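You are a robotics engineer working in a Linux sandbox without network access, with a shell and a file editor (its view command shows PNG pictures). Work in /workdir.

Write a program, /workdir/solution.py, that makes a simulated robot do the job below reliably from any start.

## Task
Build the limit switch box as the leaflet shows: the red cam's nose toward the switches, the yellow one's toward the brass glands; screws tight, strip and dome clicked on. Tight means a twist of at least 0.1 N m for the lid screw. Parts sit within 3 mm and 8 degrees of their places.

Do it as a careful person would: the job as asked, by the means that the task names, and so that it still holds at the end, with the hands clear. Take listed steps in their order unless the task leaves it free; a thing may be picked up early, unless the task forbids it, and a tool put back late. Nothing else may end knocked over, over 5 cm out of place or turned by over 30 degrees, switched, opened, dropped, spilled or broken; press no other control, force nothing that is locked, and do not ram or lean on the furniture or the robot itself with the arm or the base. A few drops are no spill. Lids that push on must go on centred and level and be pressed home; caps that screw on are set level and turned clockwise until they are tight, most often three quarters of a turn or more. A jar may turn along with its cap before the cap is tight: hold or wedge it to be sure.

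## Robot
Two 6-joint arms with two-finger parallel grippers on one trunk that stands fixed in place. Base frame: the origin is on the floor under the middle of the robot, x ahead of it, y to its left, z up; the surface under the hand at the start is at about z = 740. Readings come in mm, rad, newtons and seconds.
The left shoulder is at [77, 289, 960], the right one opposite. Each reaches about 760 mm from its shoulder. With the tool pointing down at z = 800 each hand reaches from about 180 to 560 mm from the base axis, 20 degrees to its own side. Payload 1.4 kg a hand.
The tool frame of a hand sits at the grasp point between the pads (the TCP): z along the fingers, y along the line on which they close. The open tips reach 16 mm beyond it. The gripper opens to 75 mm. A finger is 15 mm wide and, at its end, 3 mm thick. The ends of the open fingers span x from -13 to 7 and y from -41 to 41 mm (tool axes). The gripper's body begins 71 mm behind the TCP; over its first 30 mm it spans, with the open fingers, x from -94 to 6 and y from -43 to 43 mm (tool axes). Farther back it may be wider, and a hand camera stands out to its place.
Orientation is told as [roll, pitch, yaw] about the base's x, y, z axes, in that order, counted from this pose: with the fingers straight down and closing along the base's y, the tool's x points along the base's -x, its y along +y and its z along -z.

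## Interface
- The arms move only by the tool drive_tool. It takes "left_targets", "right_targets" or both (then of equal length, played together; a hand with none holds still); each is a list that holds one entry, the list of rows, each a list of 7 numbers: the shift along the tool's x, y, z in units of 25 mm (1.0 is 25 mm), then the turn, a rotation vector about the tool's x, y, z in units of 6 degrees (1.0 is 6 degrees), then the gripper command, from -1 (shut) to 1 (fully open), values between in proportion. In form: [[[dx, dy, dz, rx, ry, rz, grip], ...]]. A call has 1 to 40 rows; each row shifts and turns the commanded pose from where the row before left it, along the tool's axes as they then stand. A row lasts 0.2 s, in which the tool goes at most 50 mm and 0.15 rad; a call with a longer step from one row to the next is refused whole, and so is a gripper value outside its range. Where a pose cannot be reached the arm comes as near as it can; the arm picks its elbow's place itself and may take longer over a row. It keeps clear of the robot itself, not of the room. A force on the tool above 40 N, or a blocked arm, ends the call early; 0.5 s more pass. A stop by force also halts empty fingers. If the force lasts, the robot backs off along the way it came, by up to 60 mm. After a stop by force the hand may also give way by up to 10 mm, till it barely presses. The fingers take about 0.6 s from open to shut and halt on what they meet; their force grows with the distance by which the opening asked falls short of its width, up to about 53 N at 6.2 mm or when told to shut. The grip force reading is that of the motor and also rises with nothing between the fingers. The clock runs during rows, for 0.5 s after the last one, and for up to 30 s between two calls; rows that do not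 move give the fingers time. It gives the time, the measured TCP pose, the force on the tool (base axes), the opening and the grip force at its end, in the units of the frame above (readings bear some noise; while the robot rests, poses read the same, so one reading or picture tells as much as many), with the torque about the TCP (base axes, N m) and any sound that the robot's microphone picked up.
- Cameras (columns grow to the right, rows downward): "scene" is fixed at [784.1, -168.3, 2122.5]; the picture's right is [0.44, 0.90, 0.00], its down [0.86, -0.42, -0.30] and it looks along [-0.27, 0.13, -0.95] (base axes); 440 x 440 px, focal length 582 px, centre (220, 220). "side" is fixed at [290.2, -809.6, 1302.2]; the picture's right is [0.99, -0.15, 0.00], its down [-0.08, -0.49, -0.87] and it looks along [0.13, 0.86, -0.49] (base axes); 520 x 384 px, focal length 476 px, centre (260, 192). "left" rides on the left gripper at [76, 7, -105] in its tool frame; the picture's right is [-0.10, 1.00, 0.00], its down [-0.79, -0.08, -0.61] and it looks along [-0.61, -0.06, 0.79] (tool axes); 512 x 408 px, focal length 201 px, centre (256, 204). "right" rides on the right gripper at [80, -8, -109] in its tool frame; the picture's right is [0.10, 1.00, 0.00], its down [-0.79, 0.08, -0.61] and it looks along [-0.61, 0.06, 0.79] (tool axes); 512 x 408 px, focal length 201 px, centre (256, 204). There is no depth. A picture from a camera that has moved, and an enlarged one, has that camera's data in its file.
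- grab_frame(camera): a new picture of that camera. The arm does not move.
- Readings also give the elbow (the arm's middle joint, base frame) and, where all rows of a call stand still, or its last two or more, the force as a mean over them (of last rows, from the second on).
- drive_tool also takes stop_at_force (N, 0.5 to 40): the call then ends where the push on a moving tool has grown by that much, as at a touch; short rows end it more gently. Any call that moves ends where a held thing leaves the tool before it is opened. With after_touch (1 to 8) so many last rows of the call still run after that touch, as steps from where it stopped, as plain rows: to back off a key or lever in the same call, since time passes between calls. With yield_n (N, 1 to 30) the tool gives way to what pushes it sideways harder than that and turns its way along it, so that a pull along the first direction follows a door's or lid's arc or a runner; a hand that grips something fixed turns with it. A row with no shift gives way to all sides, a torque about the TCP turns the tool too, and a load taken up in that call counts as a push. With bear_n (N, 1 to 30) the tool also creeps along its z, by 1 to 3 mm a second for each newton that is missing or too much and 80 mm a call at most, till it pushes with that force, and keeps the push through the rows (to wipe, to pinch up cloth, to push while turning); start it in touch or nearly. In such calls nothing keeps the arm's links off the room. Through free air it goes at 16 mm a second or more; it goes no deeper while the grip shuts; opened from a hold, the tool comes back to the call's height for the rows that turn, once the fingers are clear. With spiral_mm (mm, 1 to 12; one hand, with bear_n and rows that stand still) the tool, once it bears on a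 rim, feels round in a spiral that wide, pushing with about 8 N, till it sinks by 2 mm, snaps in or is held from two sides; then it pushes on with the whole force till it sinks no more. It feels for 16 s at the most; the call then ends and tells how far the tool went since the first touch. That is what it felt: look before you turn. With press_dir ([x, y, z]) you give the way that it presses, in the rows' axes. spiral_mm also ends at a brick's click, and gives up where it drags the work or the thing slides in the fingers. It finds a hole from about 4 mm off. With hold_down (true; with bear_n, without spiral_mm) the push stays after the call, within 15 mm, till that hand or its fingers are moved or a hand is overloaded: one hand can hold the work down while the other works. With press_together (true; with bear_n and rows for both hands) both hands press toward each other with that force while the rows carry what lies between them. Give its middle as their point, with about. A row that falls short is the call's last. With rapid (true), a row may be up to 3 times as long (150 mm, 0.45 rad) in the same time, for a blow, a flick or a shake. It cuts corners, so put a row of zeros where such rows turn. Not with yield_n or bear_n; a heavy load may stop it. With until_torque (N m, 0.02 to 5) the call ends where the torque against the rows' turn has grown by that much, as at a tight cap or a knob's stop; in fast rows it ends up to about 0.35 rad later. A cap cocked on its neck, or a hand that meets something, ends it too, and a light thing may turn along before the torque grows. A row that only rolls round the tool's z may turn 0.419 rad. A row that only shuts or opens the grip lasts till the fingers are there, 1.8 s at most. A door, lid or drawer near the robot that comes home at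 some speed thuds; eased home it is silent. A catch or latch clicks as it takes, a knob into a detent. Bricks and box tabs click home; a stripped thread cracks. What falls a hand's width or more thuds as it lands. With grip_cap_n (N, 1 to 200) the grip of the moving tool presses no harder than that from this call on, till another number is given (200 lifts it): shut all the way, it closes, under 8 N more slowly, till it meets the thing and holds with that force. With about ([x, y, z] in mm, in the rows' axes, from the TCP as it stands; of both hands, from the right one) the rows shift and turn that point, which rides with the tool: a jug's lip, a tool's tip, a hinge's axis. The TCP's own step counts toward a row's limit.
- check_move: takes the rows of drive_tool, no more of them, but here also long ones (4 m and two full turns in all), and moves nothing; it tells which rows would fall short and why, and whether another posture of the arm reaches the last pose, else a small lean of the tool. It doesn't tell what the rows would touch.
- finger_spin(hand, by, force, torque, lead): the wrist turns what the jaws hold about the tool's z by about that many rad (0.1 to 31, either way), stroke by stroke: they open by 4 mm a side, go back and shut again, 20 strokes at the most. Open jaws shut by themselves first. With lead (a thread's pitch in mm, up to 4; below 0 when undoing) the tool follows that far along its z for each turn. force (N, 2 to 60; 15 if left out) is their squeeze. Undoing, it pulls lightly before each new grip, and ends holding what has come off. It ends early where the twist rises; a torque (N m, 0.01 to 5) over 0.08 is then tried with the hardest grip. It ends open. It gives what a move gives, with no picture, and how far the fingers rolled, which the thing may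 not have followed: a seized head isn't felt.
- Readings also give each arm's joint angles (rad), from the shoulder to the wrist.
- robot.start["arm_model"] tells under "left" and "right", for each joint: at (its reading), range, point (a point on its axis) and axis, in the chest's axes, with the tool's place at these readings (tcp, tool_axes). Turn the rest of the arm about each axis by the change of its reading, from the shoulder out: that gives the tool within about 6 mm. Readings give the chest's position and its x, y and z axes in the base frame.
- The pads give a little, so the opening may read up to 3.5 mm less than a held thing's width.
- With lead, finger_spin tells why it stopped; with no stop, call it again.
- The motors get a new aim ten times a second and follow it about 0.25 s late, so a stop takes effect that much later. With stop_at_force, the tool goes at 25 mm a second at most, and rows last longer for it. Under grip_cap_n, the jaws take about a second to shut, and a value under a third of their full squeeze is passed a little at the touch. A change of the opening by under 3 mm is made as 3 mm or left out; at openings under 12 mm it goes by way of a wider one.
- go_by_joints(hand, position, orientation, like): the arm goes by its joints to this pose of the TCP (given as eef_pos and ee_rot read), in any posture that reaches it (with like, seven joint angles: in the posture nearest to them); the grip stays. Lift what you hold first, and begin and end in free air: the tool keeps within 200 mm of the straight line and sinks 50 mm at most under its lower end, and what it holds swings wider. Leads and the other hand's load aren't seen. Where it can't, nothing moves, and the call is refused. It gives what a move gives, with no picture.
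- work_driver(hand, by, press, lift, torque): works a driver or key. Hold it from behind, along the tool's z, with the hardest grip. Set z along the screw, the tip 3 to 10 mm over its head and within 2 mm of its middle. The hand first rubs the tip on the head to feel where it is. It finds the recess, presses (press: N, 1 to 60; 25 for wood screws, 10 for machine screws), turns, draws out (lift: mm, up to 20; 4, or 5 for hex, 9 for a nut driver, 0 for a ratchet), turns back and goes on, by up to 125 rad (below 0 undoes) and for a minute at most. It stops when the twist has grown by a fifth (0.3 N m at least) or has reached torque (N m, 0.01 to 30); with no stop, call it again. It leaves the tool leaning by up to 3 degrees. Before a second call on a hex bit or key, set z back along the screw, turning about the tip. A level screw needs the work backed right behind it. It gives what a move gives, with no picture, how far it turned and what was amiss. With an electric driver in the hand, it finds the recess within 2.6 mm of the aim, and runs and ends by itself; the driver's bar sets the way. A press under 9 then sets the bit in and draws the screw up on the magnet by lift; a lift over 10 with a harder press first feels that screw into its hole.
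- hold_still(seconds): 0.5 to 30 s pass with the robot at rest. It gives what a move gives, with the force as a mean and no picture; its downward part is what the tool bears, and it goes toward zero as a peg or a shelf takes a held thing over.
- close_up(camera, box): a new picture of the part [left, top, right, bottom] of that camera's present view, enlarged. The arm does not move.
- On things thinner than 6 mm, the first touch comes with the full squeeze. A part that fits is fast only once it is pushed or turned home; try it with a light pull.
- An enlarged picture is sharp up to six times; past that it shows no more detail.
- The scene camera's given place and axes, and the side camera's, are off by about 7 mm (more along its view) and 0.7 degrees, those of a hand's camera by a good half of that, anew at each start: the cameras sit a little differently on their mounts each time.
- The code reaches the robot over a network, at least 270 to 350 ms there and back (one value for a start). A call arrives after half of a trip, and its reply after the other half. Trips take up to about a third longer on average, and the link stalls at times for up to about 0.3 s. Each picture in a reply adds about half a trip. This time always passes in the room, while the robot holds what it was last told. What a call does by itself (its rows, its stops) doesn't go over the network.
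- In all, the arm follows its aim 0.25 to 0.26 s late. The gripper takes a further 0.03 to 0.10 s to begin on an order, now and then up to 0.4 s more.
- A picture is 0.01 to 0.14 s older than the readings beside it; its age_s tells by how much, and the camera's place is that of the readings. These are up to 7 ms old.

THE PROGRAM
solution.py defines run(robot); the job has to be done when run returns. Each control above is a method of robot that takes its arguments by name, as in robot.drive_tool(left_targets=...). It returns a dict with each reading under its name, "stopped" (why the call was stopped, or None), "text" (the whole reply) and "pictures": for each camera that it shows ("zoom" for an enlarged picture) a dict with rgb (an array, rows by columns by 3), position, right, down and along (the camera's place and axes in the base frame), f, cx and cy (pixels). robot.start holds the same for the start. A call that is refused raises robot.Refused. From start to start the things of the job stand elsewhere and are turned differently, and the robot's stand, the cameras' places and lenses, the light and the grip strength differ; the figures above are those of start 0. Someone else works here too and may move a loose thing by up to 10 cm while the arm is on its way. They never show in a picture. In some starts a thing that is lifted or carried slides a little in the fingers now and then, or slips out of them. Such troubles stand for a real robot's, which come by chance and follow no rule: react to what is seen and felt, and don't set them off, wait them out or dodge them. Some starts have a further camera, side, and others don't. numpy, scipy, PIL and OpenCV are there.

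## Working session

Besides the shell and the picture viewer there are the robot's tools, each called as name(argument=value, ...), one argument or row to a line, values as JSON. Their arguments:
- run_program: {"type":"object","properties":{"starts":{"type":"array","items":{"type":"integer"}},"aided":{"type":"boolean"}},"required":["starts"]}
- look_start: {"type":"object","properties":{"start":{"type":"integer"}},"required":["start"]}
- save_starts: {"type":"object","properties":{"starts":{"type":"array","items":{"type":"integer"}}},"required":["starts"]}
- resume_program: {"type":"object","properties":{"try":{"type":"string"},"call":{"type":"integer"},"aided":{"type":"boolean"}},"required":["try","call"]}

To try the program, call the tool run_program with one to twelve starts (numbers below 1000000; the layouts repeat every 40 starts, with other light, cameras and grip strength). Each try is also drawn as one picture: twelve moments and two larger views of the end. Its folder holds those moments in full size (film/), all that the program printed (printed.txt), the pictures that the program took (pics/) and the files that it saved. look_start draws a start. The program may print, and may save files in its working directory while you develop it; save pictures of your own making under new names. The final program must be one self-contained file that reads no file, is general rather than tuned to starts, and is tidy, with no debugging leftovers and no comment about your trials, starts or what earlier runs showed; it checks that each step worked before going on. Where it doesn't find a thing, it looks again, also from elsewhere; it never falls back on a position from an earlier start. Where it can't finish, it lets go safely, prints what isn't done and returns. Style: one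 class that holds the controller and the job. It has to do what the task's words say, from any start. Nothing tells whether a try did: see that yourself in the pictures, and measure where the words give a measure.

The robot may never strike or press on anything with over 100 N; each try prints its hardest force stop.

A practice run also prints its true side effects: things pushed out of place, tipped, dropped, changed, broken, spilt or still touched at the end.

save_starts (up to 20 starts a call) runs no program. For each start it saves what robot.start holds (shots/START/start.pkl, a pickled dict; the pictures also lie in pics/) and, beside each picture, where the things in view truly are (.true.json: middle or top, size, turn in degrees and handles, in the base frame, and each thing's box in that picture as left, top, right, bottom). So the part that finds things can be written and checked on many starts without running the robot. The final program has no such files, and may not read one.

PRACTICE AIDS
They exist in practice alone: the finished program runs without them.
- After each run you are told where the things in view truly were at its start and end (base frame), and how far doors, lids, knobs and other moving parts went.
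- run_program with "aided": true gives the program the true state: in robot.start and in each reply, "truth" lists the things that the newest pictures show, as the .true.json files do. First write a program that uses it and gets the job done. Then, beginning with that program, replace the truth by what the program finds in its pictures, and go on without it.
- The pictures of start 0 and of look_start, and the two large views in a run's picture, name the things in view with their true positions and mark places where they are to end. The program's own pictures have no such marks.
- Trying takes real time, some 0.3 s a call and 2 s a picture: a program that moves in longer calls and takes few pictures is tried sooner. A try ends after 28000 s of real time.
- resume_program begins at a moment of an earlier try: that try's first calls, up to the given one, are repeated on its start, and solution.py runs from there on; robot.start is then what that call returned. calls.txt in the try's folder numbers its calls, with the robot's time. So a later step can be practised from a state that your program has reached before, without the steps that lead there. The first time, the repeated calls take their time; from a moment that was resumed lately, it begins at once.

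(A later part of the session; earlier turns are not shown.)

```bash
cd /workdir; cat src/b_arm.py src/d_steps.py src/e_space.py; cat dev/tail.py dev/full.py dev/lg.sh dev/exp6.py; ls runs | tail -8
```

```text
# ---------------------------------------------------------------- the arm
# Joints are counted alike for both arms: swing, shoulder, elbow, wrist pitch, wrist lean, roll.

USUAL_SAG = np.array([0, 0.05, 0.1, 0.3, 0.2, 0.3])     # degrees per unit of weight moment
STIFFNESS = np.array([78, 78, 80, 13, 9.5, 9]) * 1e3    # N mm per rad by which a joint is off its aim


def arm_geometry(model, chest):
    """Link lengths and joint limits out of the robot's arm model."""
    real = [0, 1, 3, 4, 5, 6]
    at, limits, point, axis = (np.array(model[key], float)[real] for key in ('at', 'range', 'point', 'axis'))
    outward = cross(axis[1], UP)
    wrist = point[4] + axis[4] * ((point[5] - point[4]) @ axis[4])
    forearm = point[3] - point[2]
    side = -np.sign(axis[0, 2])
    sign, zero = np.array([-side, 1, 1, 1, side, side]), np.array([0, 0, 0, 0, np.pi / 2, 0])
    return dict(errors=np.array([np.zeros(6), USUAL_SAG]), sign=sign, zero=zero,
                limits=np.sort((limits - zero[:, None]) * sign[:, None], 1),
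                root=np.r_[point[0, :2], point[1, 2]] + chest, offset=(point[1] - point[0]) @ outward,
                upper=np.linalg.norm(point[2] - point[1]), fore=np.linalg.norm(forearm),
                bend=at[1] + at[2] - np.arctan2(forearm @ outward, forearm[2]),
                drop=np.linalg.norm(wrist - point[3]), wrist=np.array(model['tool_axes']) @ (wrist - model['tcp']))


def axis_turns(axis, angles):
    """Rotations about one coordinate axis, for an array of angles."""
    R = np.zeros(np.shape(angles) + (3, 3))
    i, j = (axis + 1) % 3, (axis + 2) % 3
    R[..., axis, axis] = 1
    R[..., i, i] = R[..., j, j] = np.cos(angles)
    R[..., j, i] = np.sin(angles)
    R[..., i, j] = -R[..., j, i]
    return R


def forward(arm, q):
    """Tool poses and the places of shoulder, elbow, wrist pitch and wrist, for joint angles q."""
    q = np.asarray(q, float)
    pitch = q[..., 1] + q[..., 2] + q[..., 3]
    slant = np.stack([0 * pitch + np.pi / 2, q[..., 1], q[..., 1] + q[..., 2] - arm['bend'], pitch], -1)
    length = np.array([arm['offset'], arm['upper'], arm['fore'], arm['drop']])
    out, up = np.cumsum(length * np.sin(slant), -1), np.cumsum(length * np.cos(slant), -1)
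    chain = arm['root'] + np.stack([out * np.cos(q[..., :1]), out * np.sin(q[..., :1]), up], -1)
    R = (axis_turns(2, q[..., 0]) @ axis_turns(1, pitch - np.pi) @ axis_turns(0, q[..., 4])
         @ axis_turns(2, q[..., 5]) @ DOWN)
    return pose(R, chain[..., 3, :] - R @ arm['wrist']), chain


def joint_room(arm, q):
    return np.minimum(q - arm['limits'][:, 0], arm['limits'][:, 1] - q).min(-1)


def backward(arm, X, limited=True):
    """Joint angles for tool poses X, and the room (rad) left to the nearest limit: below 0 out of reach."""
    wrist = X[..., :3, 3] + X[..., :3, :3] @ arm['wrist'] - arm['root']
    turn = np.arctan2(wrist[..., 1], wrist[..., 0])
    M = axis_turns(2, -turn) @ X[..., :3, :3] @ DOWN
    lean, roll = -np.arcsin(np.clip(M[..., 1, 2], -1, 1)), np.arctan2(M[..., 1, 0], M[..., 1, 1])
    pitch = np.arctan2(M[..., 0, 2], M[..., 2, 2]) + np.pi
    out = np.hypot(wrist[..., 0], wrist[..., 1]) - arm['offset'] - arm['drop'] * np.sin(pitch)
    up = wrist[..., 2] - arm['drop'] * np.cos(pitch)
    a, b = arm['upper'], arm['fore']
    cosine = (out ** 2 + up ** 2 - a ** 2 - b ** 2) / (2 * a * b)
    fold = np.arccos(np.clip(cosine, -1, 1))
    shoulder = np.arctan2(out, up) - np.arctan2(b * np.sin(fold), a + b * np.cos(fold))
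    elbow = fold + arm['bend']
    q = np.stack([turn, shoulder, elbow, pitch - shoulder - elbow, lean, roll], -1)
    room = np.where(cosine < 1, 0.5 * (fold - 0.3), 0.85 - cosine)
    return q, np.minimum(room, joint_room(arm, q)) if limited else room


def weight_moments(arm, q):
    """How hard the arm's own weight turns each joint, in rough units."""
    X, chain = forward(arm, q)
    hand = X[..., :3, 3] + X[..., :3, :3] @ [-35.0, 0, -110]
    side = axis_turns(2, q[..., 0])[..., :, 1]
    lean = (axis_turns(2, q[..., 0]) @ axis_turns(1, q[..., 1:4].sum(-1) - np.pi))[..., :, 0]

    def moment(axis, joint, *masses):
        return sum(m * (axis * cross(p - chain[..., joint, :], -UP)).sum(-1) for m, p in masses) / 100

    elbow, wrist = chain[..., 1, :], chain[..., 2, :]
    return np.stack([0 * q[..., 0], moment(side, 0, (1, hand), (0.6, wrist), (0.9, elbow)),
                     moment(side, 1, (1, hand), (0.6, wrist)), moment(side, 2, (1, hand)),
                     moment(lean, 3, (1, hand)), moment(-X[..., :3, 2], 3, (1, hand))], -1)


def joint_errors(arm, q):
    """True joint angles less read ones: an offset, and a sag under the arm's weight."""
    return np.radians(arm['errors'][0] + arm['errors'][1] * weight_moments(arm, q))


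def true_pose(arm, read):
    q = backward(arm, read)[0]
    return forward(arm, q + joint_errors(arm, q))[0]


def motor_joints(arm, X):
    """The angles that the motors read when the tool truly is at X, and the room left to their limits."""
    true, room = backward(arm, X, limited=False)
    q = true - joint_errors(arm, true - joint_errors(arm, true))
    return q, np.minimum(np.minimum(room, joint_room(arm, q)), 0.5 * (q[..., 2] - arm['bend'] - 0.3))


def wind_up(arm, q):
    """How far beyond q the motors must aim for each newton with which the fingertips are to pull straight up."""
    heights = forward(arm, q[..., None, :] + 1e-5 * np.eye(7, 6))[0][..., 2, :] @ [0, 0, 10, 1]
    return (heights[..., :6] - heights[..., 6:]) / 1e-5 / STIFFNESS


def circling(radii):
    """Level offsets that go round once in four rows. They keep the joints from sticking."""
    turn = np.arange(len(radii)) * np.pi / 2
    return np.c_[np.cos(turn), np.sin(turn), 0 * turn] * np.array(radii)[:, None]


def calibrate(arms, sightings, base):
    """Finds each arm's joint errors, and the base's pose, from sightings of the standing base.

    A sighting is a hand, its read pose, and the base's pose in the frame of its fingers.
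    """
    hands, middle = list(arms), pose(at=50 * UP)
    base = pose(rot_z(heading(base)), [*base[:2, 3], TABLE])

    def misses(values):
        for k, hand in enumerate(hands):
            arms[hand]['errors'] = values[12 * k:12 * k + 12].reshape(2, 6)
        B = nudged(base, np.r_[values[-4:-1], 0, 0, np.radians(values[-1])])
        rows = []
        for hand in hands:
            own = [sighting[1:] for sighting in sightings if sighting[0] == hand]
            if own:
                read, seen = np.array(own).transpose(1, 0, 2, 3)
                rows += [gap(B @ middle, X) * [1, 1, 1, 230, 230, 230] for X in true_pose(arms[hand], read) @ seen @ middle]
        return B, np.array(rows)

    usual = np.r_[np.tile(np.r_[np.zeros(6), USUAL_SAG], len(hands)), np.zeros(4)]
    spread_ = np.r_[np.tile([1.5, 2, 2, 3, 3, 3, 1, .06, .1, .3, .3, .4], len(hands)), 50, 50, 0.5, 10]
    fit = least_squares(lambda values: np.r_[misses(values)[1].ravel(), 0.8 * (values - usual) / spread_],
                        usual, loss='soft_l1', f_scale=1.2)
    return misses(fit.x)


# ---------------------------------------------------------------- the leaflet

def stage(kind_, at, turn=0, entry=0, clear=0, click=False):
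    """A part's seat in the base's frame. entry is how far above it the part first meets its guides,
    clear is how far above it the part is free of the box."""
    return dict(kind=kind_, seat=pose(rot_z(turn), at), entry=entry, clear=max(entry, clear), click=click)


STEPS = {
    'lower switch': stage('switch', (-35, 0, 40), entry=30),
    'spacer': stage('spacer', (-35, 0, 50), entry=20),
    'upper switch': stage('switch', (-35, 0, 56), entry=14),
    'red cam': stage('red cam', (0, 0, 40), 180, entry=73),
    'yellow cam': stage('yellow cam', (0, 0, 56), -90, entry=57),
    'strip': stage('strip', (35, 0, 39.8), entry=4.2, clear=13, click=True),
    'lid': stage('lid', (0, 0, 48), entry=21, clear=65),
    'first screw': stage('screw', (78, 0, 44), entry=9.6, clear=25),
    'second screw': stage('screw', (-78, 0, 44), entry=9.6, clear=25),
    'drum': stage('drum', (0, 0, 101.5), entry=11.5),
    'dome': stage('dome', (0, 0, 101), entry=24.5, click=True),
}
SCREWS = ('first screw', 'second screw')
INSIDE = tuple(STEPS)[:6]   # what the lid covers
THREAD = 5.5                # how far a screw sinks from its seat till it is tight
RECESS = 15.8               # the height of the bottom of its recess, in its own frame
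LID_TOP = 91.0
TRIES = 7                   # of one step, before the job is given up


# ---------------------------------------------------------------- keeping clear
# An obstacle is a pose and its blocks. What moves is a set of balls: rows of centre and radius.

WIDE = 75.0     # the gripper's full opening
FAR = 40.0      # clearances are told up to this
MARGIN = 20.0   # the clearance kept on longer moves
HOVER = 72.0    # how far above a part on the table such a move ends
REGRIP = 4.0    # the cost of putting a part down to take it anew
PAD_POINTS = [(0, 6), (0, 4), (0, 2), (3, 4), (3.5, 2.5), (-3, 4)]     # across the pad, and from its end
PARKED = np.array([1.1, 0.1, 1.45, 1.4, 0, 0])
ANYTHING = np.array([block(400, 900, 700, 1020, x=830), block(400, 900, 700, 880, x=500)])
LOW_THINGS = np.array([block(400, 900, 700, 788, x=500), *[block(200, 200, 700, 870, 890, s * 640) for s in BOTH]])
TRUNK = np.array([block(125, 440, 785, 855, x=38), post(50, 855, 1700, x=-35),
                  *[post(55, 855, 1010, 60, s * 289) for s in BOTH]])


def distance(blocks, points):
    """Signed distance from each point to the nearest of the blocks."""
    def beyond(a, b):
        return np.hypot(np.maximum(a, 0), np.maximum(b, 0)) + np.minimum(np.maximum(a, b), 0)

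    d = np.abs(points[..., None, :] - blocks[:, :3]) - blocks[:, 3:6]
    return beyond(beyond(d[..., 0], d[..., 1]) - blocks[:, 6], d[..., 2]).min(-1)


def bounds(blocks):
    half = blocks[:, 3:6] + blocks[:, 6:] * [1, 1, 0]
    return (blocks[:, :3] - half).min(0), (blocks[:, :3] + half).max(0)


def clearance(balls, obstacles, floor=TABLE):
    """For each set of balls, the least gap to the floor and the obstacles."""
    centres, radii = balls[..., :3], balls[..., 3]
    room = np.minimum((centres[..., 2] - radii).min(1) - floor, FAR)
    low_end, high_end = centres - radii[..., None] - FAR, centres + radii[..., None] + FAR
    for X, blocks in obstacles:
        low, high = bounds(blocks)
        middle, half = apply(X, (low + high) / 2), np.abs(X[:3, :3]) @ (high - low) / 2
        sets, which = np.nonzero(low_end[..., 2] < middle[2] + half[2])
        near = ((low_end[sets, which] < middle + half) & (high_end[sets, which] > middle - half)).all(1)
        sets, which = sets[near], which[near]
        np.minimum.at(room, sets, distance(blocks, apply(inverse(X), centres[sets, which])) - radii[sets, which])
    return room


def between(balls, others):
    """For each set of balls, the least gap to the other balls."""
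    apart = np.linalg.norm(balls[..., :, None, :3] - others[..., None, :, :3], axis=-1)
    return (apart - balls[..., :, None, 3] - others[..., None, :, 3]).min((-1, -2))


def carried(X, balls):
    """Balls that ride on each of the poses X."""
    centres = balls[:, :3] @ np.swapaxes(X[..., :3, :3], -1, -2) + X[..., None, :3, 3]
    return np.concatenate([centres, np.broadcast_to(balls[:, 3:], centres.shape[:-1] + (1,))], -1)


def filling(blocks):
    """Balls that roughly fill the blocks."""
    balls = []
    for row in blocks:
        half = row[3:6] + row[6] * np.array([1, 1, 0])
        radius = np.clip(half.min(), 4, 16)
        steps = [np.linspace(-h, h, int(np.ceil(h / radius)) + 1) for h in np.maximum(half - radius, 0)]
        centres = np.stack(np.meshgrid(*steps), -1).reshape(-1, 3) + row[:3]
        balls.append(np.c_[centres, np.full(len(centres), radius)])
    return np.vstack(balls)


GRIPPER = np.array([*[(x, y, -82, 17) for x in (-80, -56, -32, -8) for y in (-30, 0, 30)],
                    (-87, 0, -100, 28), (20, 0, -122, 18), (50, 0, -120, 18), (85, 0, -115, 32),
                    *[(-44, 0, z, 38) for z in (-110, -140, -170)]], float)


@functools.lru_cache(64)
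def hand_balls(opening):
    """The hand in the tool's frame; the last ones are the gripper's body and the camera."""
    balls = []
    for z, back, inner, outer, count in [(14.8, -7.8, 0, 2.4, 4), (11, -11, 0, 3.2, 5), (6, -16, 0.4, 4.2, 5),
                                         (0, -22, 1, 5.4, 6), (-8, -32, 1.6, 7.4, 7), (-18, -44, 1, 12, 5),
                                         (-30, -60, 1, 18, 5), (-45, -94, 2, 25, 5), (-60, -94, 0, 26, 5)]:
        radius = (outer - inner) / 2
        balls += [(x, s * (opening + outer + inner) / 2, z, radius)
                  for x in np.linspace(back + radius, 6.5 - radius, count) for s in BOTH]
    return np.vstack([balls, GRIPPER])


@functools.cache
def holds(name):
    """The ways to hold a kind of part: the tool's poses in the part's frame, the part's width there, and a cost."""
    ways = []
    for centre, line, width, cost in KINDS[name]['grips']:
        across = unit(cross(line, UP if abs(line[2]) < 0.9 else np.array([1.0, 0, 0])))
        for side, turn, (aside, depth) in itertools.product(BOTH, range(0, 360, 15), PAD_POINTS):
            along = rot(line * np.radians(turn)) @ across
            R = np.c_[cross(side * line, along), side * line, along]
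            ways.append((pose(R, centre - R @ [aside, 0, 16 - depth]), width,
                         cost + 0.04 * (6 - depth) ** 2 + 0.02 * aside ** 2))
    tools, widths, costs = (np.array(column) for column in zip(*ways))
    balls = np.array([carried(tool, hand_balls(width + 3)) for tool, width in zip(tools, widths)])
    fits = clearance(balls, [(np.eye(4), KINDS[name]['blocks'])], -np.inf) > 0.2
    return tools[fits], widths[fits], costs[fits]


def driver_hold(tilt):
    """The tool's pose on the driver's sides, tilted from its axis so that the camera is on the side of the tip."""
    R = rot_y(tilt) @ rot_x(180)
    return pose(R, np.interp(tilt, [30, 40, 50, 55], [150, 144, 132, 129]) * UP - 8 * R[:, 2])


def way_out(tools):
    """The way that is nearest to straight up for each tool, with the fingers moving in their own plane."""
    return unit(UP - tools[..., 2:3, 1] * tools[..., :3, 1])


def drawn_back(tool, by, name):
    """The tool drawn back from a thing: upward, but endwise from the driver, which stands higher than the fingers."""
    return shifted(tool, by * (-1.4 * tool[:3, 2] if name == 'driver' else way_out(tool)))


def link_balls(arm, q):
    """Tool poses for the true joint angles q, and balls round upper arm, forearm and wrist."""
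    X, chain = forward(arm, q)
    shoulder, elbow, pitch, wrist = np.moveaxis(chain, -2, 0)
    motor = (axis_turns(2, q[..., 0]) @ axis_turns(1, q[..., 1:4].sum(-1) - np.pi))[..., :, 0]
    centres = [shoulder + t * (elbow - shoulder) for t in (0.5, 0.75, 1)]
    centres += [elbow + t * (pitch - elbow) for t in (0.2, 0.4, 0.6, 0.8, 1)] + [wrist + 35 * motor, wrist + 70 * motor]
    radii = np.broadcast_to(np.array([45, 45, 55, 45, 40, 40, 40, 50, 45, 45])[:, None], q.shape[:-1] + (10, 1))
    return X, np.concatenate([np.stack(centres, -2), radii], -1)


def shortest_way(nodes, length, is_free):
    """The shortest chain of free straight steps from the first node to the second, or None."""
    cost, checked = length(nodes[:, None] - nodes) + 20, set()
    for _ in range(150):
        before = dijkstra(cost, indices=0, return_predecessors=True)[1]
        if before[1] < 0:
            break
        way = [1]
        while way[-1]:
            way.append(before[way[-1]])
        for a, b in zip(way, way[1:]):
            if (a, b) not in checked and not is_free(nodes[a], nodes[b]):
                cost[a, b] = cost[b, a] = np.inf
                break
            checked.add((a, b))
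        else:
            return nodes[way[::-1]]
    return None


# ================================================================ DEV
import pickle, time, os, traceback
np.set_printoptions(precision=2, suppress=True, linewidth=200)
NAMES = {'switch box base': 'base', 'micro switch': 'switch', 'switch spacer': 'spacer', 'terminal strip': 'strip', 'switch box lid': 'lid',
         'lid screw': 'screw', 'beacon drum': 'drum', 'clear dome': 'dome', 'electric cross screwdriver': 'driver', 'red cam': 'red cam',
         'yellow cam': 'yellow cam', 'leaflet': 'leaflet'}
LOG = open('log.txt', 'a')


class Spy:
    def __init__(s, robot):
        s.r, s.start, s.n, s.Refused, s.truth, s.t = robot, robot.start, 0, robot.Refused, {}, 0
        s.keep(robot.start)

    def keep(s, reply):
        if reply.get('truth'):
            s.truth = reply['truth']

    def __getattr__(s, name):
        def call(**k):
            r = getattr(s.r, name)(**k)
            s.n += 1
            s.keep(r)
            s.t = r.get('time', s.t)
            if name != 'close_up':
                opts = {a: b for a, b in k.items() if not a.endswith('_targets')}
                odd = [l for l in r['text'].split('\n') if not l.startswith(('time', 'left_', 'right_', 'chest', 'truth')) and 'joints allow' not in l]
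                if r.get('stopped') or opts or any(odd):
                    print(f'   [{s.n}]', name, opts, r.get('stopped'), ' | '.join(odd)[:300], file=LOG, flush=True)
            return r
        return call


def note(self, *a):
    if a[0] == 'DONE': save_state(self, a[1].replace('fit the ', '').replace(' ', '_')); return
    print(f'[{self.robot.n} {self.robot.t:.0f}s cpu{time.process_time():.0f}]', *[round(float(x), 2) if isinstance(x, (float, np.floating)) else x for x in a], file=LOG, flush=True)


Assembler.note = note
_look = Assembler.look


def look(self, hand, point, radius):
    view = _look(self, hand, point, radius)
    view['n'] = self.robot.n
    os.makedirs('views', exist_ok=True)
    keep = {k: v for k, v in view.items() if k not in ('image', 'blurred', 'rgb')}
    keep.update(jpg=cv2.imencode('.png', view['rgb'], [cv2.IMWRITE_PNG_COMPRESSION, 1])[1], things=self.things, load=self.load, point=point, radius=radius,
                tag=getattr(self, 'tag', ''), truth=self.robot.truth,
                state={k: v for k, v in self.__dict__.items() if k not in ('robot', 'now', 'lens', 'sightings')})
    pickle.dump(keep, open(f'views/{self.robot.n:04d}.pkl', 'wb'))
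    return view


Assembler.look = look


def save_state(self, label):
    state = {k: v for k, v in self.__dict__.items() if k not in ('robot', 'now')}
    pickle.dump((state, self.robot.n), open(f'state_{label}.pkl', 'wb'))
    self.note('STATE', label)


def truth_things(robot):
    out = {}
    for t in robot.start['truth']:
        if t['name'] in NAMES:
            out.setdefault(NAMES[t['name']], []).append(t)
    return out


def restore(robot, path, view=None):
    a = Assembler.__new__(Assembler); a.__dict__.update(pickle.load(open(path, 'rb'))[0]); a.robot, a.now = robot, robot.start
    if not hasattr(a, 'aim'): a.aim = {h: a.read(h) for h in HANDS}
    if not hasattr(a, 'tried'): a.tried = set()
    if not hasattr(a, 'pull'): a.pull = dict.fromkeys(HANDS, 0)
    if 'stand' not in a.things:
        X = a.things['driver']['X']; a.things['stand'] = dict(kind='stand', X=X, firm=firmness(5, 3)); a.things['driver'] = dict(kind='driver', X=X @ IN_STAND, firm=firmness(5, 3))
    a.things['base'].setdefault('firm', firmness(2, 1))
    if view: a.__dict__.update(pickle.load(open(view, 'rb'))['state'])
    return a


def run(robot):
    a = Assembler(Spy(robot))
    try:
        a.build()
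    except Exception:
        a.note(traceback.format_exc()); print('CRASHED')
#!/bin/bash
# lg.sh run [pattern to drop]
grep -v "${2:- load \| box }" /workdir/runs/$1/log.txt | sed 's/ cpu[0-9]*//; s/  */ /g' | cut -c1-${W:-150}


def run(robot):
    robot = Spy(robot); a = restore(robot, '/workdir/runs/020_start17/state_first_screw.pkl')
    a.things['lid']['seat'][2, 3] = 48; a.things['first screw']['seat'][2, 3] = 44
    try:
        for w, *job in [('second screw', a.fit, 'second screw'), ('t1', a.tighten, SCREWS[0]), ('t2', a.tighten, SCREWS[1]), ('stowed', a.stow_driver), ('drum', a.fit, 'drum'), ('dome', a.fit, 'dome')]:
            job[0](*job[1:]); a.note('DONE', w)
    except Exception:
        a.note(traceback.format_exc()); print('FAILED')
027_start17
028_start17
029_start17
030_start17
031_start0
031_start17
031_start22
031_start5
```

```bash
cd /workdir; ls runs/031_start0; grep -n "STATE\|MISHAP" runs/031_start0/log.txt | cut -c1-160; awk '/STATE find/{f=1} f' runs/031_start0/log.txt | cut -c1-200 | head -60
```

```text
calls.txt
film
film.png
log.txt
pics
printed.txt
solution.py
state_find_the_things.pkl
views
61:[166 359s cpu30] STATE find_the_things
72:[184 410s cpu32] MISHAP the left hand did not get where it should
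89:[223 493s cpu34] MISHAP the left hand did not get where it should
102:[257 562s cpu35] MISHAP the base slipped out of the fingers
113:[282 617s cpu37] MISHAP the left hand did not get where it should
131:[321 699s cpu39] MISHAP the left hand did not get where it should
146:[354 766s cpu40] MISHAP the base slipped out of the fingers
160:[385 830s cpu42] MISHAP the left hand did not get where it should
[166 359s cpu30] STATE find_the_things
[166 359s cpu31] SITE 20.82 1.13 [468.02  78.87] -59.69 [420.  50.] 25.0
[170 373s cpu31] watch base 1.03 0.78 [-0.59 -0.55 -0.48]
[172 378s cpu32] watch base 1.05 0.19 [0.55 1.25 0.14]
[174 382s cpu32] watch base 1.02 0.1 [-0.28 -0.17  0.22]
   [176] drive_tool {'grip_cap_n': 200} None 
[176 387s cpu32] grip base 8.0 8 53.0 [ 0.83 -0.72  3.29]
[178 391s cpu32] sag [ -5.79   3.29 -23.87   1.11   3.18   0.12] [-0.9, 0.1, -13.1]
[179 391s cpu32] load base 0.85 1.03 [-2.21  0.24 -2.4  -0.14 -1.02 -0.21]
[179 391s cpu32] SLID [-3.65  0.33 -2.31 -0.27 -0.85 -0.12]
[181 399s cpu32] load base 1.01 1.0 [-0.3  -0.01  0.18 -0.   -0.2   0.  ]
[184 410s cpu32] MISHAP the left hand did not get where it should
[192 424s cpu32] load base 1.04 1.04 [-1.44 -0.29  0.27  0.18 -0.97 -0.08]
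[195 434s cpu32] lower 5 5.14 [-0.3, -0.8, -11.7]
[196 435s cpu32] lower 2 3.51 [-1.4, 2.0, -11.4]
[197 437s cpu32] lower -1 1.71 [0.4, 0.1, -8.7]
[198 438s cpu32] lower -4 1.52 [0.3, 0.8, -9.7]
[205 448s cpu32] box 0.66 [-1.06 -0.21  1.25 -0.22  0.5   0.01] [0.37 0.2  0.49]
[205 448s cpu33] SITE 20.92 1.13 [467.93  80.35] -59.93 [420.  50.] 25.0
[208 453s cpu33] watch base 1.03 0.26 [-0.36  0.06 -0.44]
[211 461s cpu33] watch base 1.03 0.08 [-0.38  0.15 -0.23]
[213 465s cpu33] watch base 1.02 0.12 [ 0.09 -0.29  0.38]
   [215] drive_tool {'grip_cap_n': 200} None 
[215 470s cpu33] grip base 8.0 8 52.9 [ 0.29 -0.49 -0.88]
[217 474s cpu33] sag [ -4.38   2.41 -23.79   1.31   2.68  -0.23] [0.2, -0.4, -11.8]
[218 474s cpu34] load base 1.03 1.03 [-0.83 -0.13  1.08  0.04 -0.49  0.01]
[218 474s cpu34] SLID [-0.86 -0.14  1.2   0.05 -0.5   0.01]
[220 483s cpu34] load base 1.0 1.0 [-0.2   0.15  0.19 -0.08 -0.14  0.01]
[223 493s cpu34] MISHAP the left hand did not get where it should
[231 508s cpu34] load base 1.03 1.03 [-0.9  -0.05  0.21 -0.01 -0.56 -0.16]
[235 521s cpu34] lower 5 6.87 [-1.1, -0.6, -10.3]
[236 522s cpu34] lower 2 2.79 [-0.1, 0.3, -11.7]
[237 524s cpu34] lower -1 2.09 [0.5, 0.1, -10.5]
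[244 534s cpu34] box 0.62 [ 0.14  0.17  1.21 -0.46 -0.01 -0.03] [0.19 0.44 0.54]
[244 534s cpu35] SITE 20.93 1.12 [465.85  79.11] -60.2 [420.  50.] 25.0
[247 539s cpu35] watch base 1.02 0.19 [0.88 0.44 0.02]
[250 547s cpu35] watch base 1.02 0.07 [-0.4  -0.44  0.3 ]
[253 554s cpu35] watch base 1.03 0.17 [0.6  1.17 0.08]
   [255] drive_tool {'grip_cap_n': 200} None 
[255 558s cpu35] grip base 8.0 8 53.3 [0.72 0.3  0.48]
   [257] drive_tool {} stopped in row 5 (left hand): the held thing left the tool; the commanded pose is now the measured one stopped in row 5 (left hand): the held thing left the tool; the commanded 
[257 562s cpu35] MISHAP the base slipped out of the fingers
[265 574s cpu36] box 0.64 [ -1.7   -2.07 -22.15   4.53   3.29  -0.65] [0.27 0.32 0.58]
[265 574s cpu36] SITE 20.05 1.12 [441.63  81.03] -60.5 [420.  50.] 25.0
[268 580s cpu37] watch base 1.04 0.82 [0.35 1.05 0.16]
[270 584s cpu37] watch base 1.02 0.1 [-0.42 -0.36 -0.03]
[272 588s cpu37] watch base 1.03 0.06 [ 0.17 -0.01  0.2 ]
   [274] drive_tool {'grip_cap_n': 200} None 
[274 593s cpu37] grip base 8.0 8 53.1 [-0.22  0.05  0.5 ]
[276 597s cpu37] sag [ -4.09   1.02 -22.29   0.95   2.24  -0.07] [0.6, -0.5, -12.7]
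[277 597s cpu37] load base 1.05 1.05 [ 0.49 -0.21 -0.22  0.06  0.05 -0.08]
[279 606s cpu37] load base 0.98 0.98 [ 0.19 -0.12 -0.12  0.01 -0.2  -0.09]
[282 617s cpu37] MISHAP the left hand did not get where it should
[290 630s cpu37] load base 1.03 1.03 [-0.15 -0.18 -0.01  0.03 -0.42 -0.15]
[290 630s cpu37] SLID [-0.16 -0.19 -0.03  0.04 -0.44 -0.15]
[293 640s cpu37] lower 5 7.95 [0.4, 0.7, -10.4]
[294 642s cpu37] lower 2 4.16 [-0.5, -1.3, -11.5]
[295 643s cpu37] lower -1 1.56 [-1.1, 0.4, -9.6]
[296 645s cpu37] lower -4 1.57 [-0.2, -0.8, -8.4]
[303 654s cpu38] box 0.68 [ 0.15 -0.29  0.27 -0.2  -0.02  0.06] [0.33 0.3  0.59]
```

```bash
cd /workdir; sed -n '176,186p' runs/031_start0/calls.txt | cut -c1-400; grep -h "sag" runs/031_start{17,5,22}/log.txt | head -50 | cut -c1-120
```

```text
176 386.8 s drive_tool
177 389.0 s drive_tool
178 390.8 s drive_tool
179 391.1 s close_up
180 399.4 s drive_tool
181 399.7 s close_up
182 404.2 s drive_tool
183 407.2 s drive_tool
184 410.2 s drive_tool
185 411.6 s drive_tool
186 413.6 s drive_tool
[178 385s cpu32] sag [ -5.62  -4.98 -18.9   -1.56   2.2   -0.37] [0.5, 0.2, -11.8]
[234 517s cpu37] sag [-0.44  0.11 -3.59  0.23  0.43 -0.11] [-0.5, -0.3, -1.4]
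[271 591s cpu40] sag [-0.23 -1.05 -2.55 -0.26  0.11  0.05] [0.4, -1.0, -0.6]
[307 659s cpu42] sag [-0.06  1.02 -4.07  0.22  0.35  0.01] [-0.1, -0.1, -0.6]
[343 725s cpu45] sag [-1.12 -0.42 -0.16 -0.28  0.09  0.11] [0.1, 0.3, -0.8]
[390 814s cpu58] sag [-0.59  0.43 -5.55 -0.14  0.56 -0.01] [0.7, 0.1, -0.8]
[419 882s cpu69] sag [-1.32 -0.28 -2.31  0.23  0.21 -0.27] [1.0, 0.2, -0.8]
[464 962s cpu72] sag [-0.52 -0.32 -2.98 -0.14  0.37  0.1 ] [-0.7, -0.5, -0.3]
[501 1024s cpu75] sag [ -5.32  -0.09 -11.12   0.14   1.58  -0.04] [-0.6, 0.0, -3.7]
[535 1094s cpu78] sag [ 1.11 -2.04  2.67 -0.08 -0.23  0.13] [-0.6, -0.2, 0.0]
[564 1156s cpu82] sag [-0.59  0.96 -0.97  0.08 -0.01  0.01] [2.3, -0.3, -0.9]
[593 1213s cpu83] sag [-0.04  0.66 -0.55 -0.17  0.5   0.02] [-0.1, 0.0, -0.5]
[630 1285s cpu87] sag [-1.41 -0.18 -4.63  0.08  0.24 -0.02] [0.0, 0.6, -1.0]
[685 1412s cpu105] sag [ 0.25 -1.22  1.62 -0.01 -0.11  0.  ] [-0.4, -0.7, -2.9]
[182 418s cpu32] sag [ -3.06  -2.35 -20.95  -0.72   2.41   0.14] [-0.1, -1.2, -12.0]
[208 482s cpu33] sag [-1.05  0.11 -3.62 -0.26  0.22 -0.11] [0.8, 0.3, -0.1]
[246 560s cpu37] sag [-1.2   0.16 -6.09 -0.02  0.61 -0.05] [-1.1, 0.0, -0.7]
[332 718s cpu42] sag [-0.19  0.86 -3.79  0.29  0.26 -0.11] [0.2, -0.1, -0.8]
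[376 799s cpu44] sag [-1.08  0.54 -3.62 -0.19  0.32  0.09] [-0.2, 0.3, -1.3]
[428 914s cpu49] sag [ 0.1  -1.2  -4.89 -0.26  0.33 -0.02] [-0.3, -0.3, -0.7]
[473 995s cpu52] sag [-0.77  0.83 -1.95 -0.17  0.63  0.27] [0.9, -0.1, -0.9]
[519 1076s cpu55] sag [-1.34 -0.28 -1.51  0.02  0.44  0.11] [0.0, -0.3, -0.4]
[601 1241s cpu61] sag [-1.43 -2.01 -5.1  -0.44  0.53  0.02] [1.6, 1.2, -1.1]
[718 1492s cpu94] sag [-1.66  0.16 -2.37  0.04  0.41  0.1 ] [0.4, 0.8, 0.0]
[746 1563s cpu106] sag [-0.47 -0.22 -1.67  0.1  -0.17 -0.06] [1.3, 0.7, -0.8]
[182 432s cpu31] sag [ -9.63   5.61 -27.9    1.88   3.92   0.11] [-0.8, -0.1, -12.6]
[208 491s cpu32] sag [-0.46 -0.24 -1.32  0.01  0.04 -0.16] [1.0, -0.8, -0.7]
[243 548s cpu34] sag [-0.89  0.78 -0.78  0.19  0.22  0.22] [-0.4, -0.2, -0.3]
[295 640s cpu40] sag [-1.41  1.79 -1.91  0.04 -0.04 -0.17] [-0.3, -0.6, -0.7]
[323 698s cpu43] sag [-2.38 -0.62 -2.85 -0.08  0.27  0.  ] [1.0, 0.0, -1.3]
[367 770s cpu46] sag [-0.96  0.02 -2.43  0.18  0.24 -0.01] [0.1, -0.5, -0.1]
[409 842s cpu49] sag [-1.34 -0.77 -2.98 -0.36  0.71  0.03] [0.4, 0.1, -1.3]
[458 920s cpu53] sag [ -6.06   0.3  -12.67   0.11   1.83   0.05] [0.9, -0.4, -4.1]
[498 990s cpu57] sag [-0.27 -1.83 -3.47 -0.2   0.54 -0.02] [3.4, 1.2, -0.9]
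[527 1049s cpu61] sag [-0.55  0.37 -0.73  0.    0.11  0.06] [1.4, -0.7, -1.2]
[555 1103s cpu64] sag [-1.21 -0.22 -2.72  0.01  0.45  0.1 ] [0.3, -0.6, -0.5]
[609 1219s cpu69] sag [-1.92  0.14 -5.32  0.19  0.68  0.01] [0.4, 0.6, -1.0]
[661 1334s cpu81] sag [ 2.57 -0.93  1.39 -0.24 -0.44  0.05] [0.1, 0.3, -3.4]
```

```bash
cd /workdir; awk '/STATE second_screw/{f=1} f' runs/031_start17/log.txt | sed 's/ cpu[0-9]*//; s/  */ /g' | cut -c1-220 | head -90
```

```text
[672 1359s] STATE second_screw
 [673] drive_tool {} None stops so far: 1, the hardest at 40 N
 [674] drive_tool {} None stops so far: 1, the hardest at 40 N
 [675] drive_tool {} None stops so far: 1, the hardest at 40 N
[676 1388s] watch driver 1.18 0.63 [-1.84 1.54 -1.84]
 [677] drive_tool {} None stops so far: 1, the hardest at 40 N
 [678] drive_tool {} None stops so far: 1, the hardest at 40 N
[679 1395s] watch driver 1.15 0.28 [ 0.83 -0.09 -0.4 ]
 [680] drive_tool {} None stops so far: 1, the hardest at 40 N
[681 1399s] watch driver 1.24 0.14 [ 1.13 0.04 -0.7 ]
 [682] drive_tool {} None stops so far: 1, the hardest at 40 N
 [683] drive_tool {'grip_cap_n': 200} None stops so far: 1, the hardest at 40 N
[683 1406s] grip driver 41.8 42 52.2 [-2.47 1.25 -1.51]
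 [684] drive_tool {} None stops so far: 1, the hardest at 40 N
 [685] drive_tool {} None stops so far: 1, the hardest at 40 N
[685 1412s] sag [ 0.25 -1.22 1.62 -0.01 -0.11 0. ] [-0.4, -0.7, -2.9]
[687 1412s] load driver 0.92 1.01 [ 4.21 2.41 -3.97 -0.88 1.29 0.48]
[687 1412s] SLID [ 4.28 2.35 -1.29 -1.01 0.6 0.2 ]
[687 1412s] DRIVING first screw 0.57 35.61
 [688] drive_tool {} None stops so far: 1, the hardest at 40 N
 [689] drive_tool {} None stops so far: 1, the hardest at 40 N
 [690] drive_tool {} None stops so far: 1, the hardest at 40 N
[691 1424s] box 0.58 [ 0.65 1.18 -0.69 0.18 -0.08 0. ] [0.3 0.3 0.25]
 [692] drive_tool {} None stops so far: 1, the hardest at 40 N
 [693] drive_tool {} None stops so far: 1, the hardest at 40 N
 [694] drive_tool {} None stops so far: 1, the hardest at 40 N
[694 1434s] HOLD [ 2.47 -1.66 -0.8 -0.12 -0.09 0.19] [-0.5, 0.1, 20.2]
[696 1434s] load driver 0.99 1.0 [ 0.01 -0.27 -0.19 -0.32 -0.04 -0.68]
[696 1434s] SLID [ 0.01 -0.27 -0.25 -0.4 -0.05 -0.82]
 [697] drive_tool {} None stops so far: 1, the hardest at 40 N
 [698] drive_tool {} None stops so far: 1, the hardest at 40 N
[700 1442s] load driver 1.03 1.03 [ 0.01 -0.12 -0.02 0.09 0.04 0.1 ]
[701 1442s] box 0.63 [ 2.11 -2.62 1.03 -1.33 -0.02 -0.01] [0.13 0.18 0.18]
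[701 1442s] OFFSET [-1.45 0.47 21.22 0.78 -0.76 -0.06] [0.6, -0.2, -2.9]
 [702] drive_tool {} None stops so far: 1, the hardest at 40 N
 [703] drive_tool {} None stops so far: 1, the hardest at 40 N
[705 1450s] load driver 1.02 1.02 [-0.1 -0.2 0.09 0.13 0.01 0.08]
[706 1450s] box 0.63 [-1.11 -1.26 0.02 -0.1 -0.09 -0.22] [0.12 0.16 0.16]
[706 1450s] OFFSET [ 0.77 -0.93 8.89 0.03 -0.03 0.18] [0.5, -1.1, -2.8]
 [707] drive_tool {} None stops so far: 1, the hardest at 40 N
[709 1455s] load driver 0.99 1.0 [-0.01 -0.24 0.02 0.1 0.07 0.04]
[709 1455s] SLID [-0.01 -0.24 0.05 0.12 0.08 0.07]
[710 1455s] box 0.63 [ 0.85 0.51 0.09 0.01 -0.06 0.13] [0.12 0.15 0.16]
[710 1455s] OFFSET [-1.04 -0.7 8.67 -0.18 0.18 -0.1 ] [-0.5, 0.0, -2.8]
 [711] drive_tool {} None stops so far: 1, the hardest at 40 N
[713 1460s] load driver 1.02 1.02 [ 0.03 -0.01 -0.01 0.03 0.01 0.06]
[713 1460s] SLID [ 0. -0.01 0. 0.03 -0.01 0.05]
[714 1460s] box 0.62 [-0.43 -0.16 -0.14 0.04 0.04 -0. ] [0.12 0.16 0.16]
[714 1460s] OFFSET [-1.04 -0.7 10.03 -0.02 0.18 -0.01] [0.5, 0.1, -3.6]
 [715] drive_tool {} None stops so far: 1, the hardest at 40 N
[717 1468s] load driver 0.98 0.98 [ 2.27 0.09 -1.11 -0.2 1.33 -0.13]
[717 1468s] SLID [ 2.28 0.1 -0.84 -0.23 1.39 -0.14]
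[718 1468s] box 0.65 [-0.14 -0.37 -0.17 0.04 -0.09 -0.05] [0.11 0.14 0.15]
[718 1468s] OFFSET [ 0.34 2.13 0.63 0.87 -0.33 0.31] [-2.1, 2.7, 0.2]
 [719] drive_tool {} None stops so far: 1, the hardest at 40 N
[719 1472s] running [ 3.45 4.8 -2.33] [-0.8, 0.0, 8.4] [0.03, 0.06, 0.03]
 [720] drive_tool {} None stops so far: 1, the hardest at 40 N
[720 1473s] running [ 3.23 4.86 -3.23] [0.1, 0.7, 7.8] [0.01, 0.0, -0.01]
 [721] drive_tool {} None stops so far: 1, the hardest at 40 N
[721 1474s] running [ 3.54 5.02 -3.76] [-0.1, 0.1, 6.0] [-0.02, -0.01, 0.04]
 [722] drive_tool {} None stops so far: 1, the hardest at 40 N
[722 1475s] running [ 3.41 4.87 -4.36] [0.0, 0.0, 6.8] [-0.05, -0.01, 0.02]
 [723] drive_tool {} None stops so far: 1, the hardest at 40 N
[723 1476s] running [ 3.25 4.99 -4.98] [-0.8, 1.1, 6.2] [-0.06, -0.05, -0.01]
 [724] drive_tool {} None stops so far: 1, the hardest at 40 N
[724 1478s] running [ 3.37 4.94 -5.8 ] [0.9, -0.5, 5.7] [-0.08, 0.0, 0.02]
 [725] drive_tool {} None stops so far: 1, the hardest at 40 N
[725 1479s] running [ 3.24 4.8 -6.9 ] [0.9, 0.4, 9.5] [0.11, 0.08, 0.02]
 [726] drive_tool {} None stops so far: 1, the hardest at 40 N
[726 1480s] running [ 3.12 4.77 -6.9 ] [0.2, -0.2, 7.3] [-0.03, -0.03, 0.3]
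 [727] drive_tool {} None stops so far: 1, the hardest at 40 N
[727 1481s] running [ 3.09 4.96 -7.08] [0.6, -2.4, 5.1] [-0.07, -0.04, 0.51]
 [728] drive_tool {} None stops so far: 1, the hardest at 40 N
[728 1482s] running [ 3.15 4.96 -7.06] [-0.2, -0.9, 6.8] [0.0, -0.04, 0.38]
 [729] drive_tool {} None stops so far: 1, the hardest at 40 N
[729 1483s] running [ 3.05 4.98 -7.07] [-0.4, -0.3, 5.8] [-0.02, 0.04, 0.28]
 [730] drive_tool {} None stops so far: 1, the hardest at 40 N
[730 1484s] running [ 3. 4.93 -7.08] [-0.2, -0.6, 6.3] [-0.05, 0.0, 0.52]
 [731] drive_tool {} None stops so far: 1, the hardest at 40 N
[731 1485s] running [ 3.02 4.85 -7.07] [0.4, -1.3, 5.5] [-0.07, -0.11, 0.62]
 [732] drive_tool {} None heard: click | stops so far: 1, the hardest at 40 N
[732 1486s] running [ 2.97 5.17 -7.08] [-0.4, -1.6, 5.9] [-0.12, -0.06, 0.5]
 [733] drive_tool {} None stops so far: 1, the hardest at 40 N
[735 1489s] load driver 0.93 0.98 [ 0.01 -0.11 -0.62 0.32 -0.07 0.25]
[735 1489s] SLID [-9.43 -0.62 5.58 0.83 -4.94 0.7 ]
[736 1489s] box 0.6 [ 0.15 0.64 -0.25 -0.07 -0.08 -0.17] [0.12 0.15 0.15]
[736 1489s] OFFSET [-1.57 -8.36 -4.28 -3.76 1.02 3.27] [-0.5, -1.3, -1.5]
 [737] drive_tool {} None stops so far: 1, the hardest at 40 N
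 [738] drive_tool {} None stops so far: 1, the hardest at 40 N
 [739] drive_tool {} None stops so far: 1, the hardest at 40 N
```

```bash
cd /workdir; awk '/STATE tighten_the_first/{f=1} f' runs/031_start17/log.txt | grep -v "None stops so far" | sed 's/ cpu[0-9]*//; s/  */ /g' | cut -c1-220 | head -40; sed -n '640,660p' runs/031_start17/calls.txt >/dev/null; awk '/STATE first_screw/{f=1} f' runs/031_start17/log.txt | grep -v "None stops so far" | sed 's/ cpu[0-9]*//; s/  */ /g' | cut -c1-260 | head -40
```

```text
[741 1503s] STATE tighten_the_first_screw
[741 1503s] DRIVING second screw 1.51 32.07
 [745] drive_tool {} None right hand out of reach, approached as far as the arm can: row 21 (row 21: the arm would meet the other arm; short by 5.0 mm and 0.017 rad) | stops so far: 1, the hardest at 40 N
[746 1518s] box 0.58 [-2.35 4.96 -0.54 1.74 0.35 0.96] [0.24 0.24 0.24]
 [747] drive_tool {} None right hand out of reach, approached as far as the arm can: row 1 (row 1: the arm would meet the other arm; short by 10.0 mm and 0.017 rad) | stops so far: 1, the hardest at 40 N
 [748] drive_tool {} None right hand out of reach, approached as far as the arm can: row 1 (row 1: the arm would meet the other arm; short by 9.0 mm and 0.017 rad) | stops so far: 1, the hardest at 40 N
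 [749] drive_tool {} None right hand out of reach, approached as far as the arm can: row 1 (row 1: the arm would meet the other arm; short by 9.0 mm and 0.017 rad) | stops so far: 1, the hardest at 40 N
[749 1522s] MISHAP the right hand did not get where it should
[755 1533s] box 0.66 [ 0.88 -0.92 0.52 -0.58 -0.48 -0.06] [0.26 0.26 0.36]
[755 1533s] DRIVING second screw 1.79 32.07
 [759] drive_tool {} None right hand out of reach, approached as far as the arm can: row 21 (row 21: the arm would meet the other arm; short by 9.0 mm and 0.017 rad) | the right forearm leant on something, up to 4 N | st
[760 1553s] box 0.57 [-0.04 2.6 -0.41 0.17 -0.13 0.16] [0.24 0.24 0.25]
 [761] drive_tool {} None right hand out of reach, approached as far as the arm can: row 1 (row 1: the arm would meet the other arm; short by 8.0 mm and 0.0 rad) | stops so far: 1, the hardest at 40 N
 [762] drive_tool {} None right hand out of reach, approached as far as the arm can: row 1 (row 1: the arm would meet the other arm; short by 9.0 mm and 0.0 rad) | stops so far: 1, the hardest at 40 N
 [763] drive_tool {} None right hand out of reach, approached as far as the arm can: row 1 (row 1: the arm would meet the other arm; short by 8.0 mm and 0.0 rad) | stops so far: 1, the hardest at 40 N
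[763 1557s] MISHAP the right hand did not get where it should
[769 1570s] box 0.68 [ 1.54 1.41 2.23 0.03 -1.43 0.09] [0.26 0.27 0.35]
[769 1570s] DRIVING second screw 1.6 32.07
 [772] drive_tool {} None right hand out of reach, approached as far as the arm can: row 21 (row 21: the arm would meet the other arm; short by 17.0 mm and 0.035 rad) | stops so far: 1, the hardest at 40 N
[773 1584s] box 0.57 [ 3.09 0.86 -0.39 1.05 -0.71 -0.03] [0.24 0.24 0.24]
 [774] drive_tool {} None right hand out of reach, approached as far as the arm can: row 1 (row 1: the arm would meet the other arm; short by 7.0 mm and 0.0 rad) | stops so far: 1, the hardest at 40 N
 [775] drive_tool {} None right hand out of reach, approached as far as the arm can: row 1 (row 1: the arm would meet the other arm; short by 10.0 mm and 0.017 rad) | stops so far: 1, the hardest at 40 N
 [776] drive_tool {} None right hand out of reach, approached as far as the arm can: row 1 (row 1: the arm would meet the other arm; short by 10.0 mm and 0.017 rad) | stops so far: 1, the hardest at 40 N
[776 1588s] MISHAP the right hand did not get where it should
[782 1600s] box 0.64 [ 0.42 -0.2 0.4 0.06 -0.18 -0.06] [0.23 0.29 0.3 ]
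[782 1600s] DRIVING second screw 1.78 32.07
 [786] drive_tool {} None right hand out of reach, approached as far as the arm can: row 21 (row 21: the arm would meet the other arm; short by 4.0 mm and 0.017 rad) | stops so far: 1, the hardest at 40 N
[787 1618s] box 0.55 [ 1.09 2.92 -0.22 0.43 -0.08 0.22] [0.25 0.25 0.25]
 [788] drive_tool {} None right hand out of reach, approached as far as the arm can: row 1 (row 1: the arm would meet the other arm; short by 11.0 mm and 0.0 rad) | stops so far: 1, the hardest at 40 N
 [789] drive_tool {} None right hand out of reach, approached as far as the arm can: row 1 (row 1: the arm would meet the other arm; short by 8.0 mm and 0.0 rad) | stops so far: 1, the hardest at 40 N
 [790] drive_tool {} None right hand out of reach, approached as far as the arm can: row 1 (row 1: the arm would meet the other arm; short by 8.0 mm and 0.0 rad) | stops so far: 1, the hardest at 40 N
[790 1622s] MISHAP the right hand did not get where it should
[796 1633s] box 0.64 [-0.14 0.19 0.89 -0.05 0.01 0.06] [0.22 0.21 0.38]
[796 1633s] DRIVING second screw 1.58 32.07
 [799] drive_tool {} None right hand out of reach, approached as far as the arm can: row 21 (row 21: the arm would meet the other arm; short by 13.0 mm and 0.035 rad) | stops so far: 1, the hardest at 40 N
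[800 1646s] box 0.54 [ 0.58 3.04 -0.54 1.37 -0.19 -0.1 ] [0.25 0.24 0.25]
 [801] drive_tool {} None right hand out of reach, approached as far as the arm can: row 1 (row 1: the arm would meet the other arm; short by 10.0 mm and 0.0 rad) | stops so far: 1, the hardest at 40 N
 [802] drive_tool {} None right hand out of reach, approached as far as the arm can: row 1 (row 1: the arm would meet the other arm; short by 9.0 mm and 0.0 rad) | stops so far: 1, the hardest at 40 N
 [803] drive_tool {} None right hand out of reach, approached as far as the arm can: row 1 (row 1: the arm would meet the other arm; short by 9.0 mm and 0.0 rad) | stops so far: 1, the hardest at 40 N
[803 1650s] MISHAP the right hand did not get where it should
[617 1247s] STATE first_screw
[617 1247s] PLAN second screw right 9.09 False 11.0 60.0
[621 1264s] watch second screw 0.73 5.82 [-1.65 0.78 0.16]
[624 1271s] watch second screw 0.78 2.23 [ 0.61 -0.36 -0.47]
[626 1276s] watch second screw 0.79 1.57 [ 0.41 -0.53 -0.39]
 [628] drive_tool {'grip_cap_n': 30} None 
[628 1281s] grip second screw 9.7 11.0 29.2 [-1.19 -0.19 -0.06]
[630 1285s] sag [-1.41 -0.18 -4.63 0.08 0.24 -0.02] [0.0, 0.6, -1.0]
[631 1285s] load second screw 1.01 1.05 [ 0.18 -0.39 0.83 0.75 -0.28 -0.99]
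[633 1292s] load second screw 1.03 1.03 [ 0.5 -0.5 0.33 0.76 -0.13 -1.11]
[634 1292s] box 0.53 [ 2.34 5.34 2.43 2.25 -0.84 -0.43] [0.12 0.18 0.07]
[634 1292s] OFFSET [ 0.11 -3.16 53.96 -1.97 1.53 0.1 ] [1.0, -0.8, 0.7]
[636 1297s] load second screw 1.03 1.03 [ 0.34 -0.48 0.57 0.82 -0.43 -1.16]
[637 1297s] box 0.61 [ 0.52 -2.65 -1.07 -1.38 0.23 0.56] [0.09 0.15 0.08]
[637 1297s] OFFSET [ 0.32 2.16 34.25 1.35 -1.11 -0.69] [0.0, 0.4, 0.1]
[639 1302s] load second screw 1.02 1.02 [ 0.45 -0.51 0.41 0.81 0.17 -1.19]
[640 1302s] box 0.65 [-0.92 0.64 -0.99 -0.1 -0.02 0.18] [0.11 0.18 0.08]
[640 1302s] OFFSET [-0.53 -0.23 13.58 -0.18 0.37 -0.2 ] [-0.1, -0.7, 0.1]
[642 1307s] load second screw 1.01 1.06 [ 0.2 -0.4 0.68 0.61 -0.21 -0.87]
[643 1307s] box 0.66 [ 0.34 -0.65 -0.28 -0.1 0.08 -0.05] [0.11 0.18 0.08]
[643 1307s] OFFSET [ 1.12 0.69 4.78 0.63 0.32 -0.09] [0.2, 0.1, 1.3]
[645 1311s] load second screw 1.0 1.03 [ 0.54 0.12 -0.57 -0.18 3.8 0.57]
[646 1311s] box 0.67 [-0.66 0.78 -0.48 0.01 -0.02 0.16] [0.12 0.18 0.07]
[646 1311s] OFFSET [ 0.66 1. 3.1 -1.21 2.92 0.36] [-1.5, -0.7, 3.5]
 [647] drive_tool {} stopped in row 8 (right hand): the force on the tool passed its limit at 40 N (the readings are from after the stop); the commanded pose is now the measured one stops so far: 1, the hardest at 40 N | stopped in row 8 (right hand): the forc
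[647 1314s] MISHAP the right hand was stopped: stopped in row 8 (right hand): the force on the tool passed its limit at 40 N (the readings are from after the stop); the commanded pose is now the measured one
[657 1331s] box 0.64 [ 0.56 0.17 0.45 -0.01 -0.4 0.01] [0.28 0.31 0.28]
[659 1340s] load second screw 0.59 0.66 [ 2.66 0.19 -0.1 -0.44 4.85 1.18]
[661 1347s] lower 5 6.07 [-1.1, -0.2, -0.4]
[662 1348s] lower 2 3.6 [-0.3, 0.2, 1.3]
[663 1350s] lower -1 3.56 [0.4, -0.3, 1.3]
[670 1359s] box 0.65 [ 0.36 -0.61 0.6 -0.35 -0.15 -0.07] [0.21 0.22 0.29]
[672 1359s] box 0.65 [ 0.09 -0.04 0.13 0.1 -0.04 -0.03] [0.12 0.14 0.24]
[672 1359s] CONFIRM second screw 0.56 [-0.26 0.15 -0.02 -0.33 -0.02 0.23]
[672 1359s] STATE second_screw
[676 1388s] watch driver 1.18 0.63 [-1.84 1.54 -1.84]
[679 1395s] watch driver 1.15 0.28 [ 0.83 -0.09 -0.4 ]
[681 1399s] watch driver 1.24 0.14 [ 1.13 0.04 -0.7 ]
[683 1406s] grip driver 41.8 42 52.2 [-2.47 1.25 -1.51]
[685 1412s] sag [ 0.25 -1.22 1.62 -0.01 -0.11 0. ] [-0.4, -0.7, -2.9]
```

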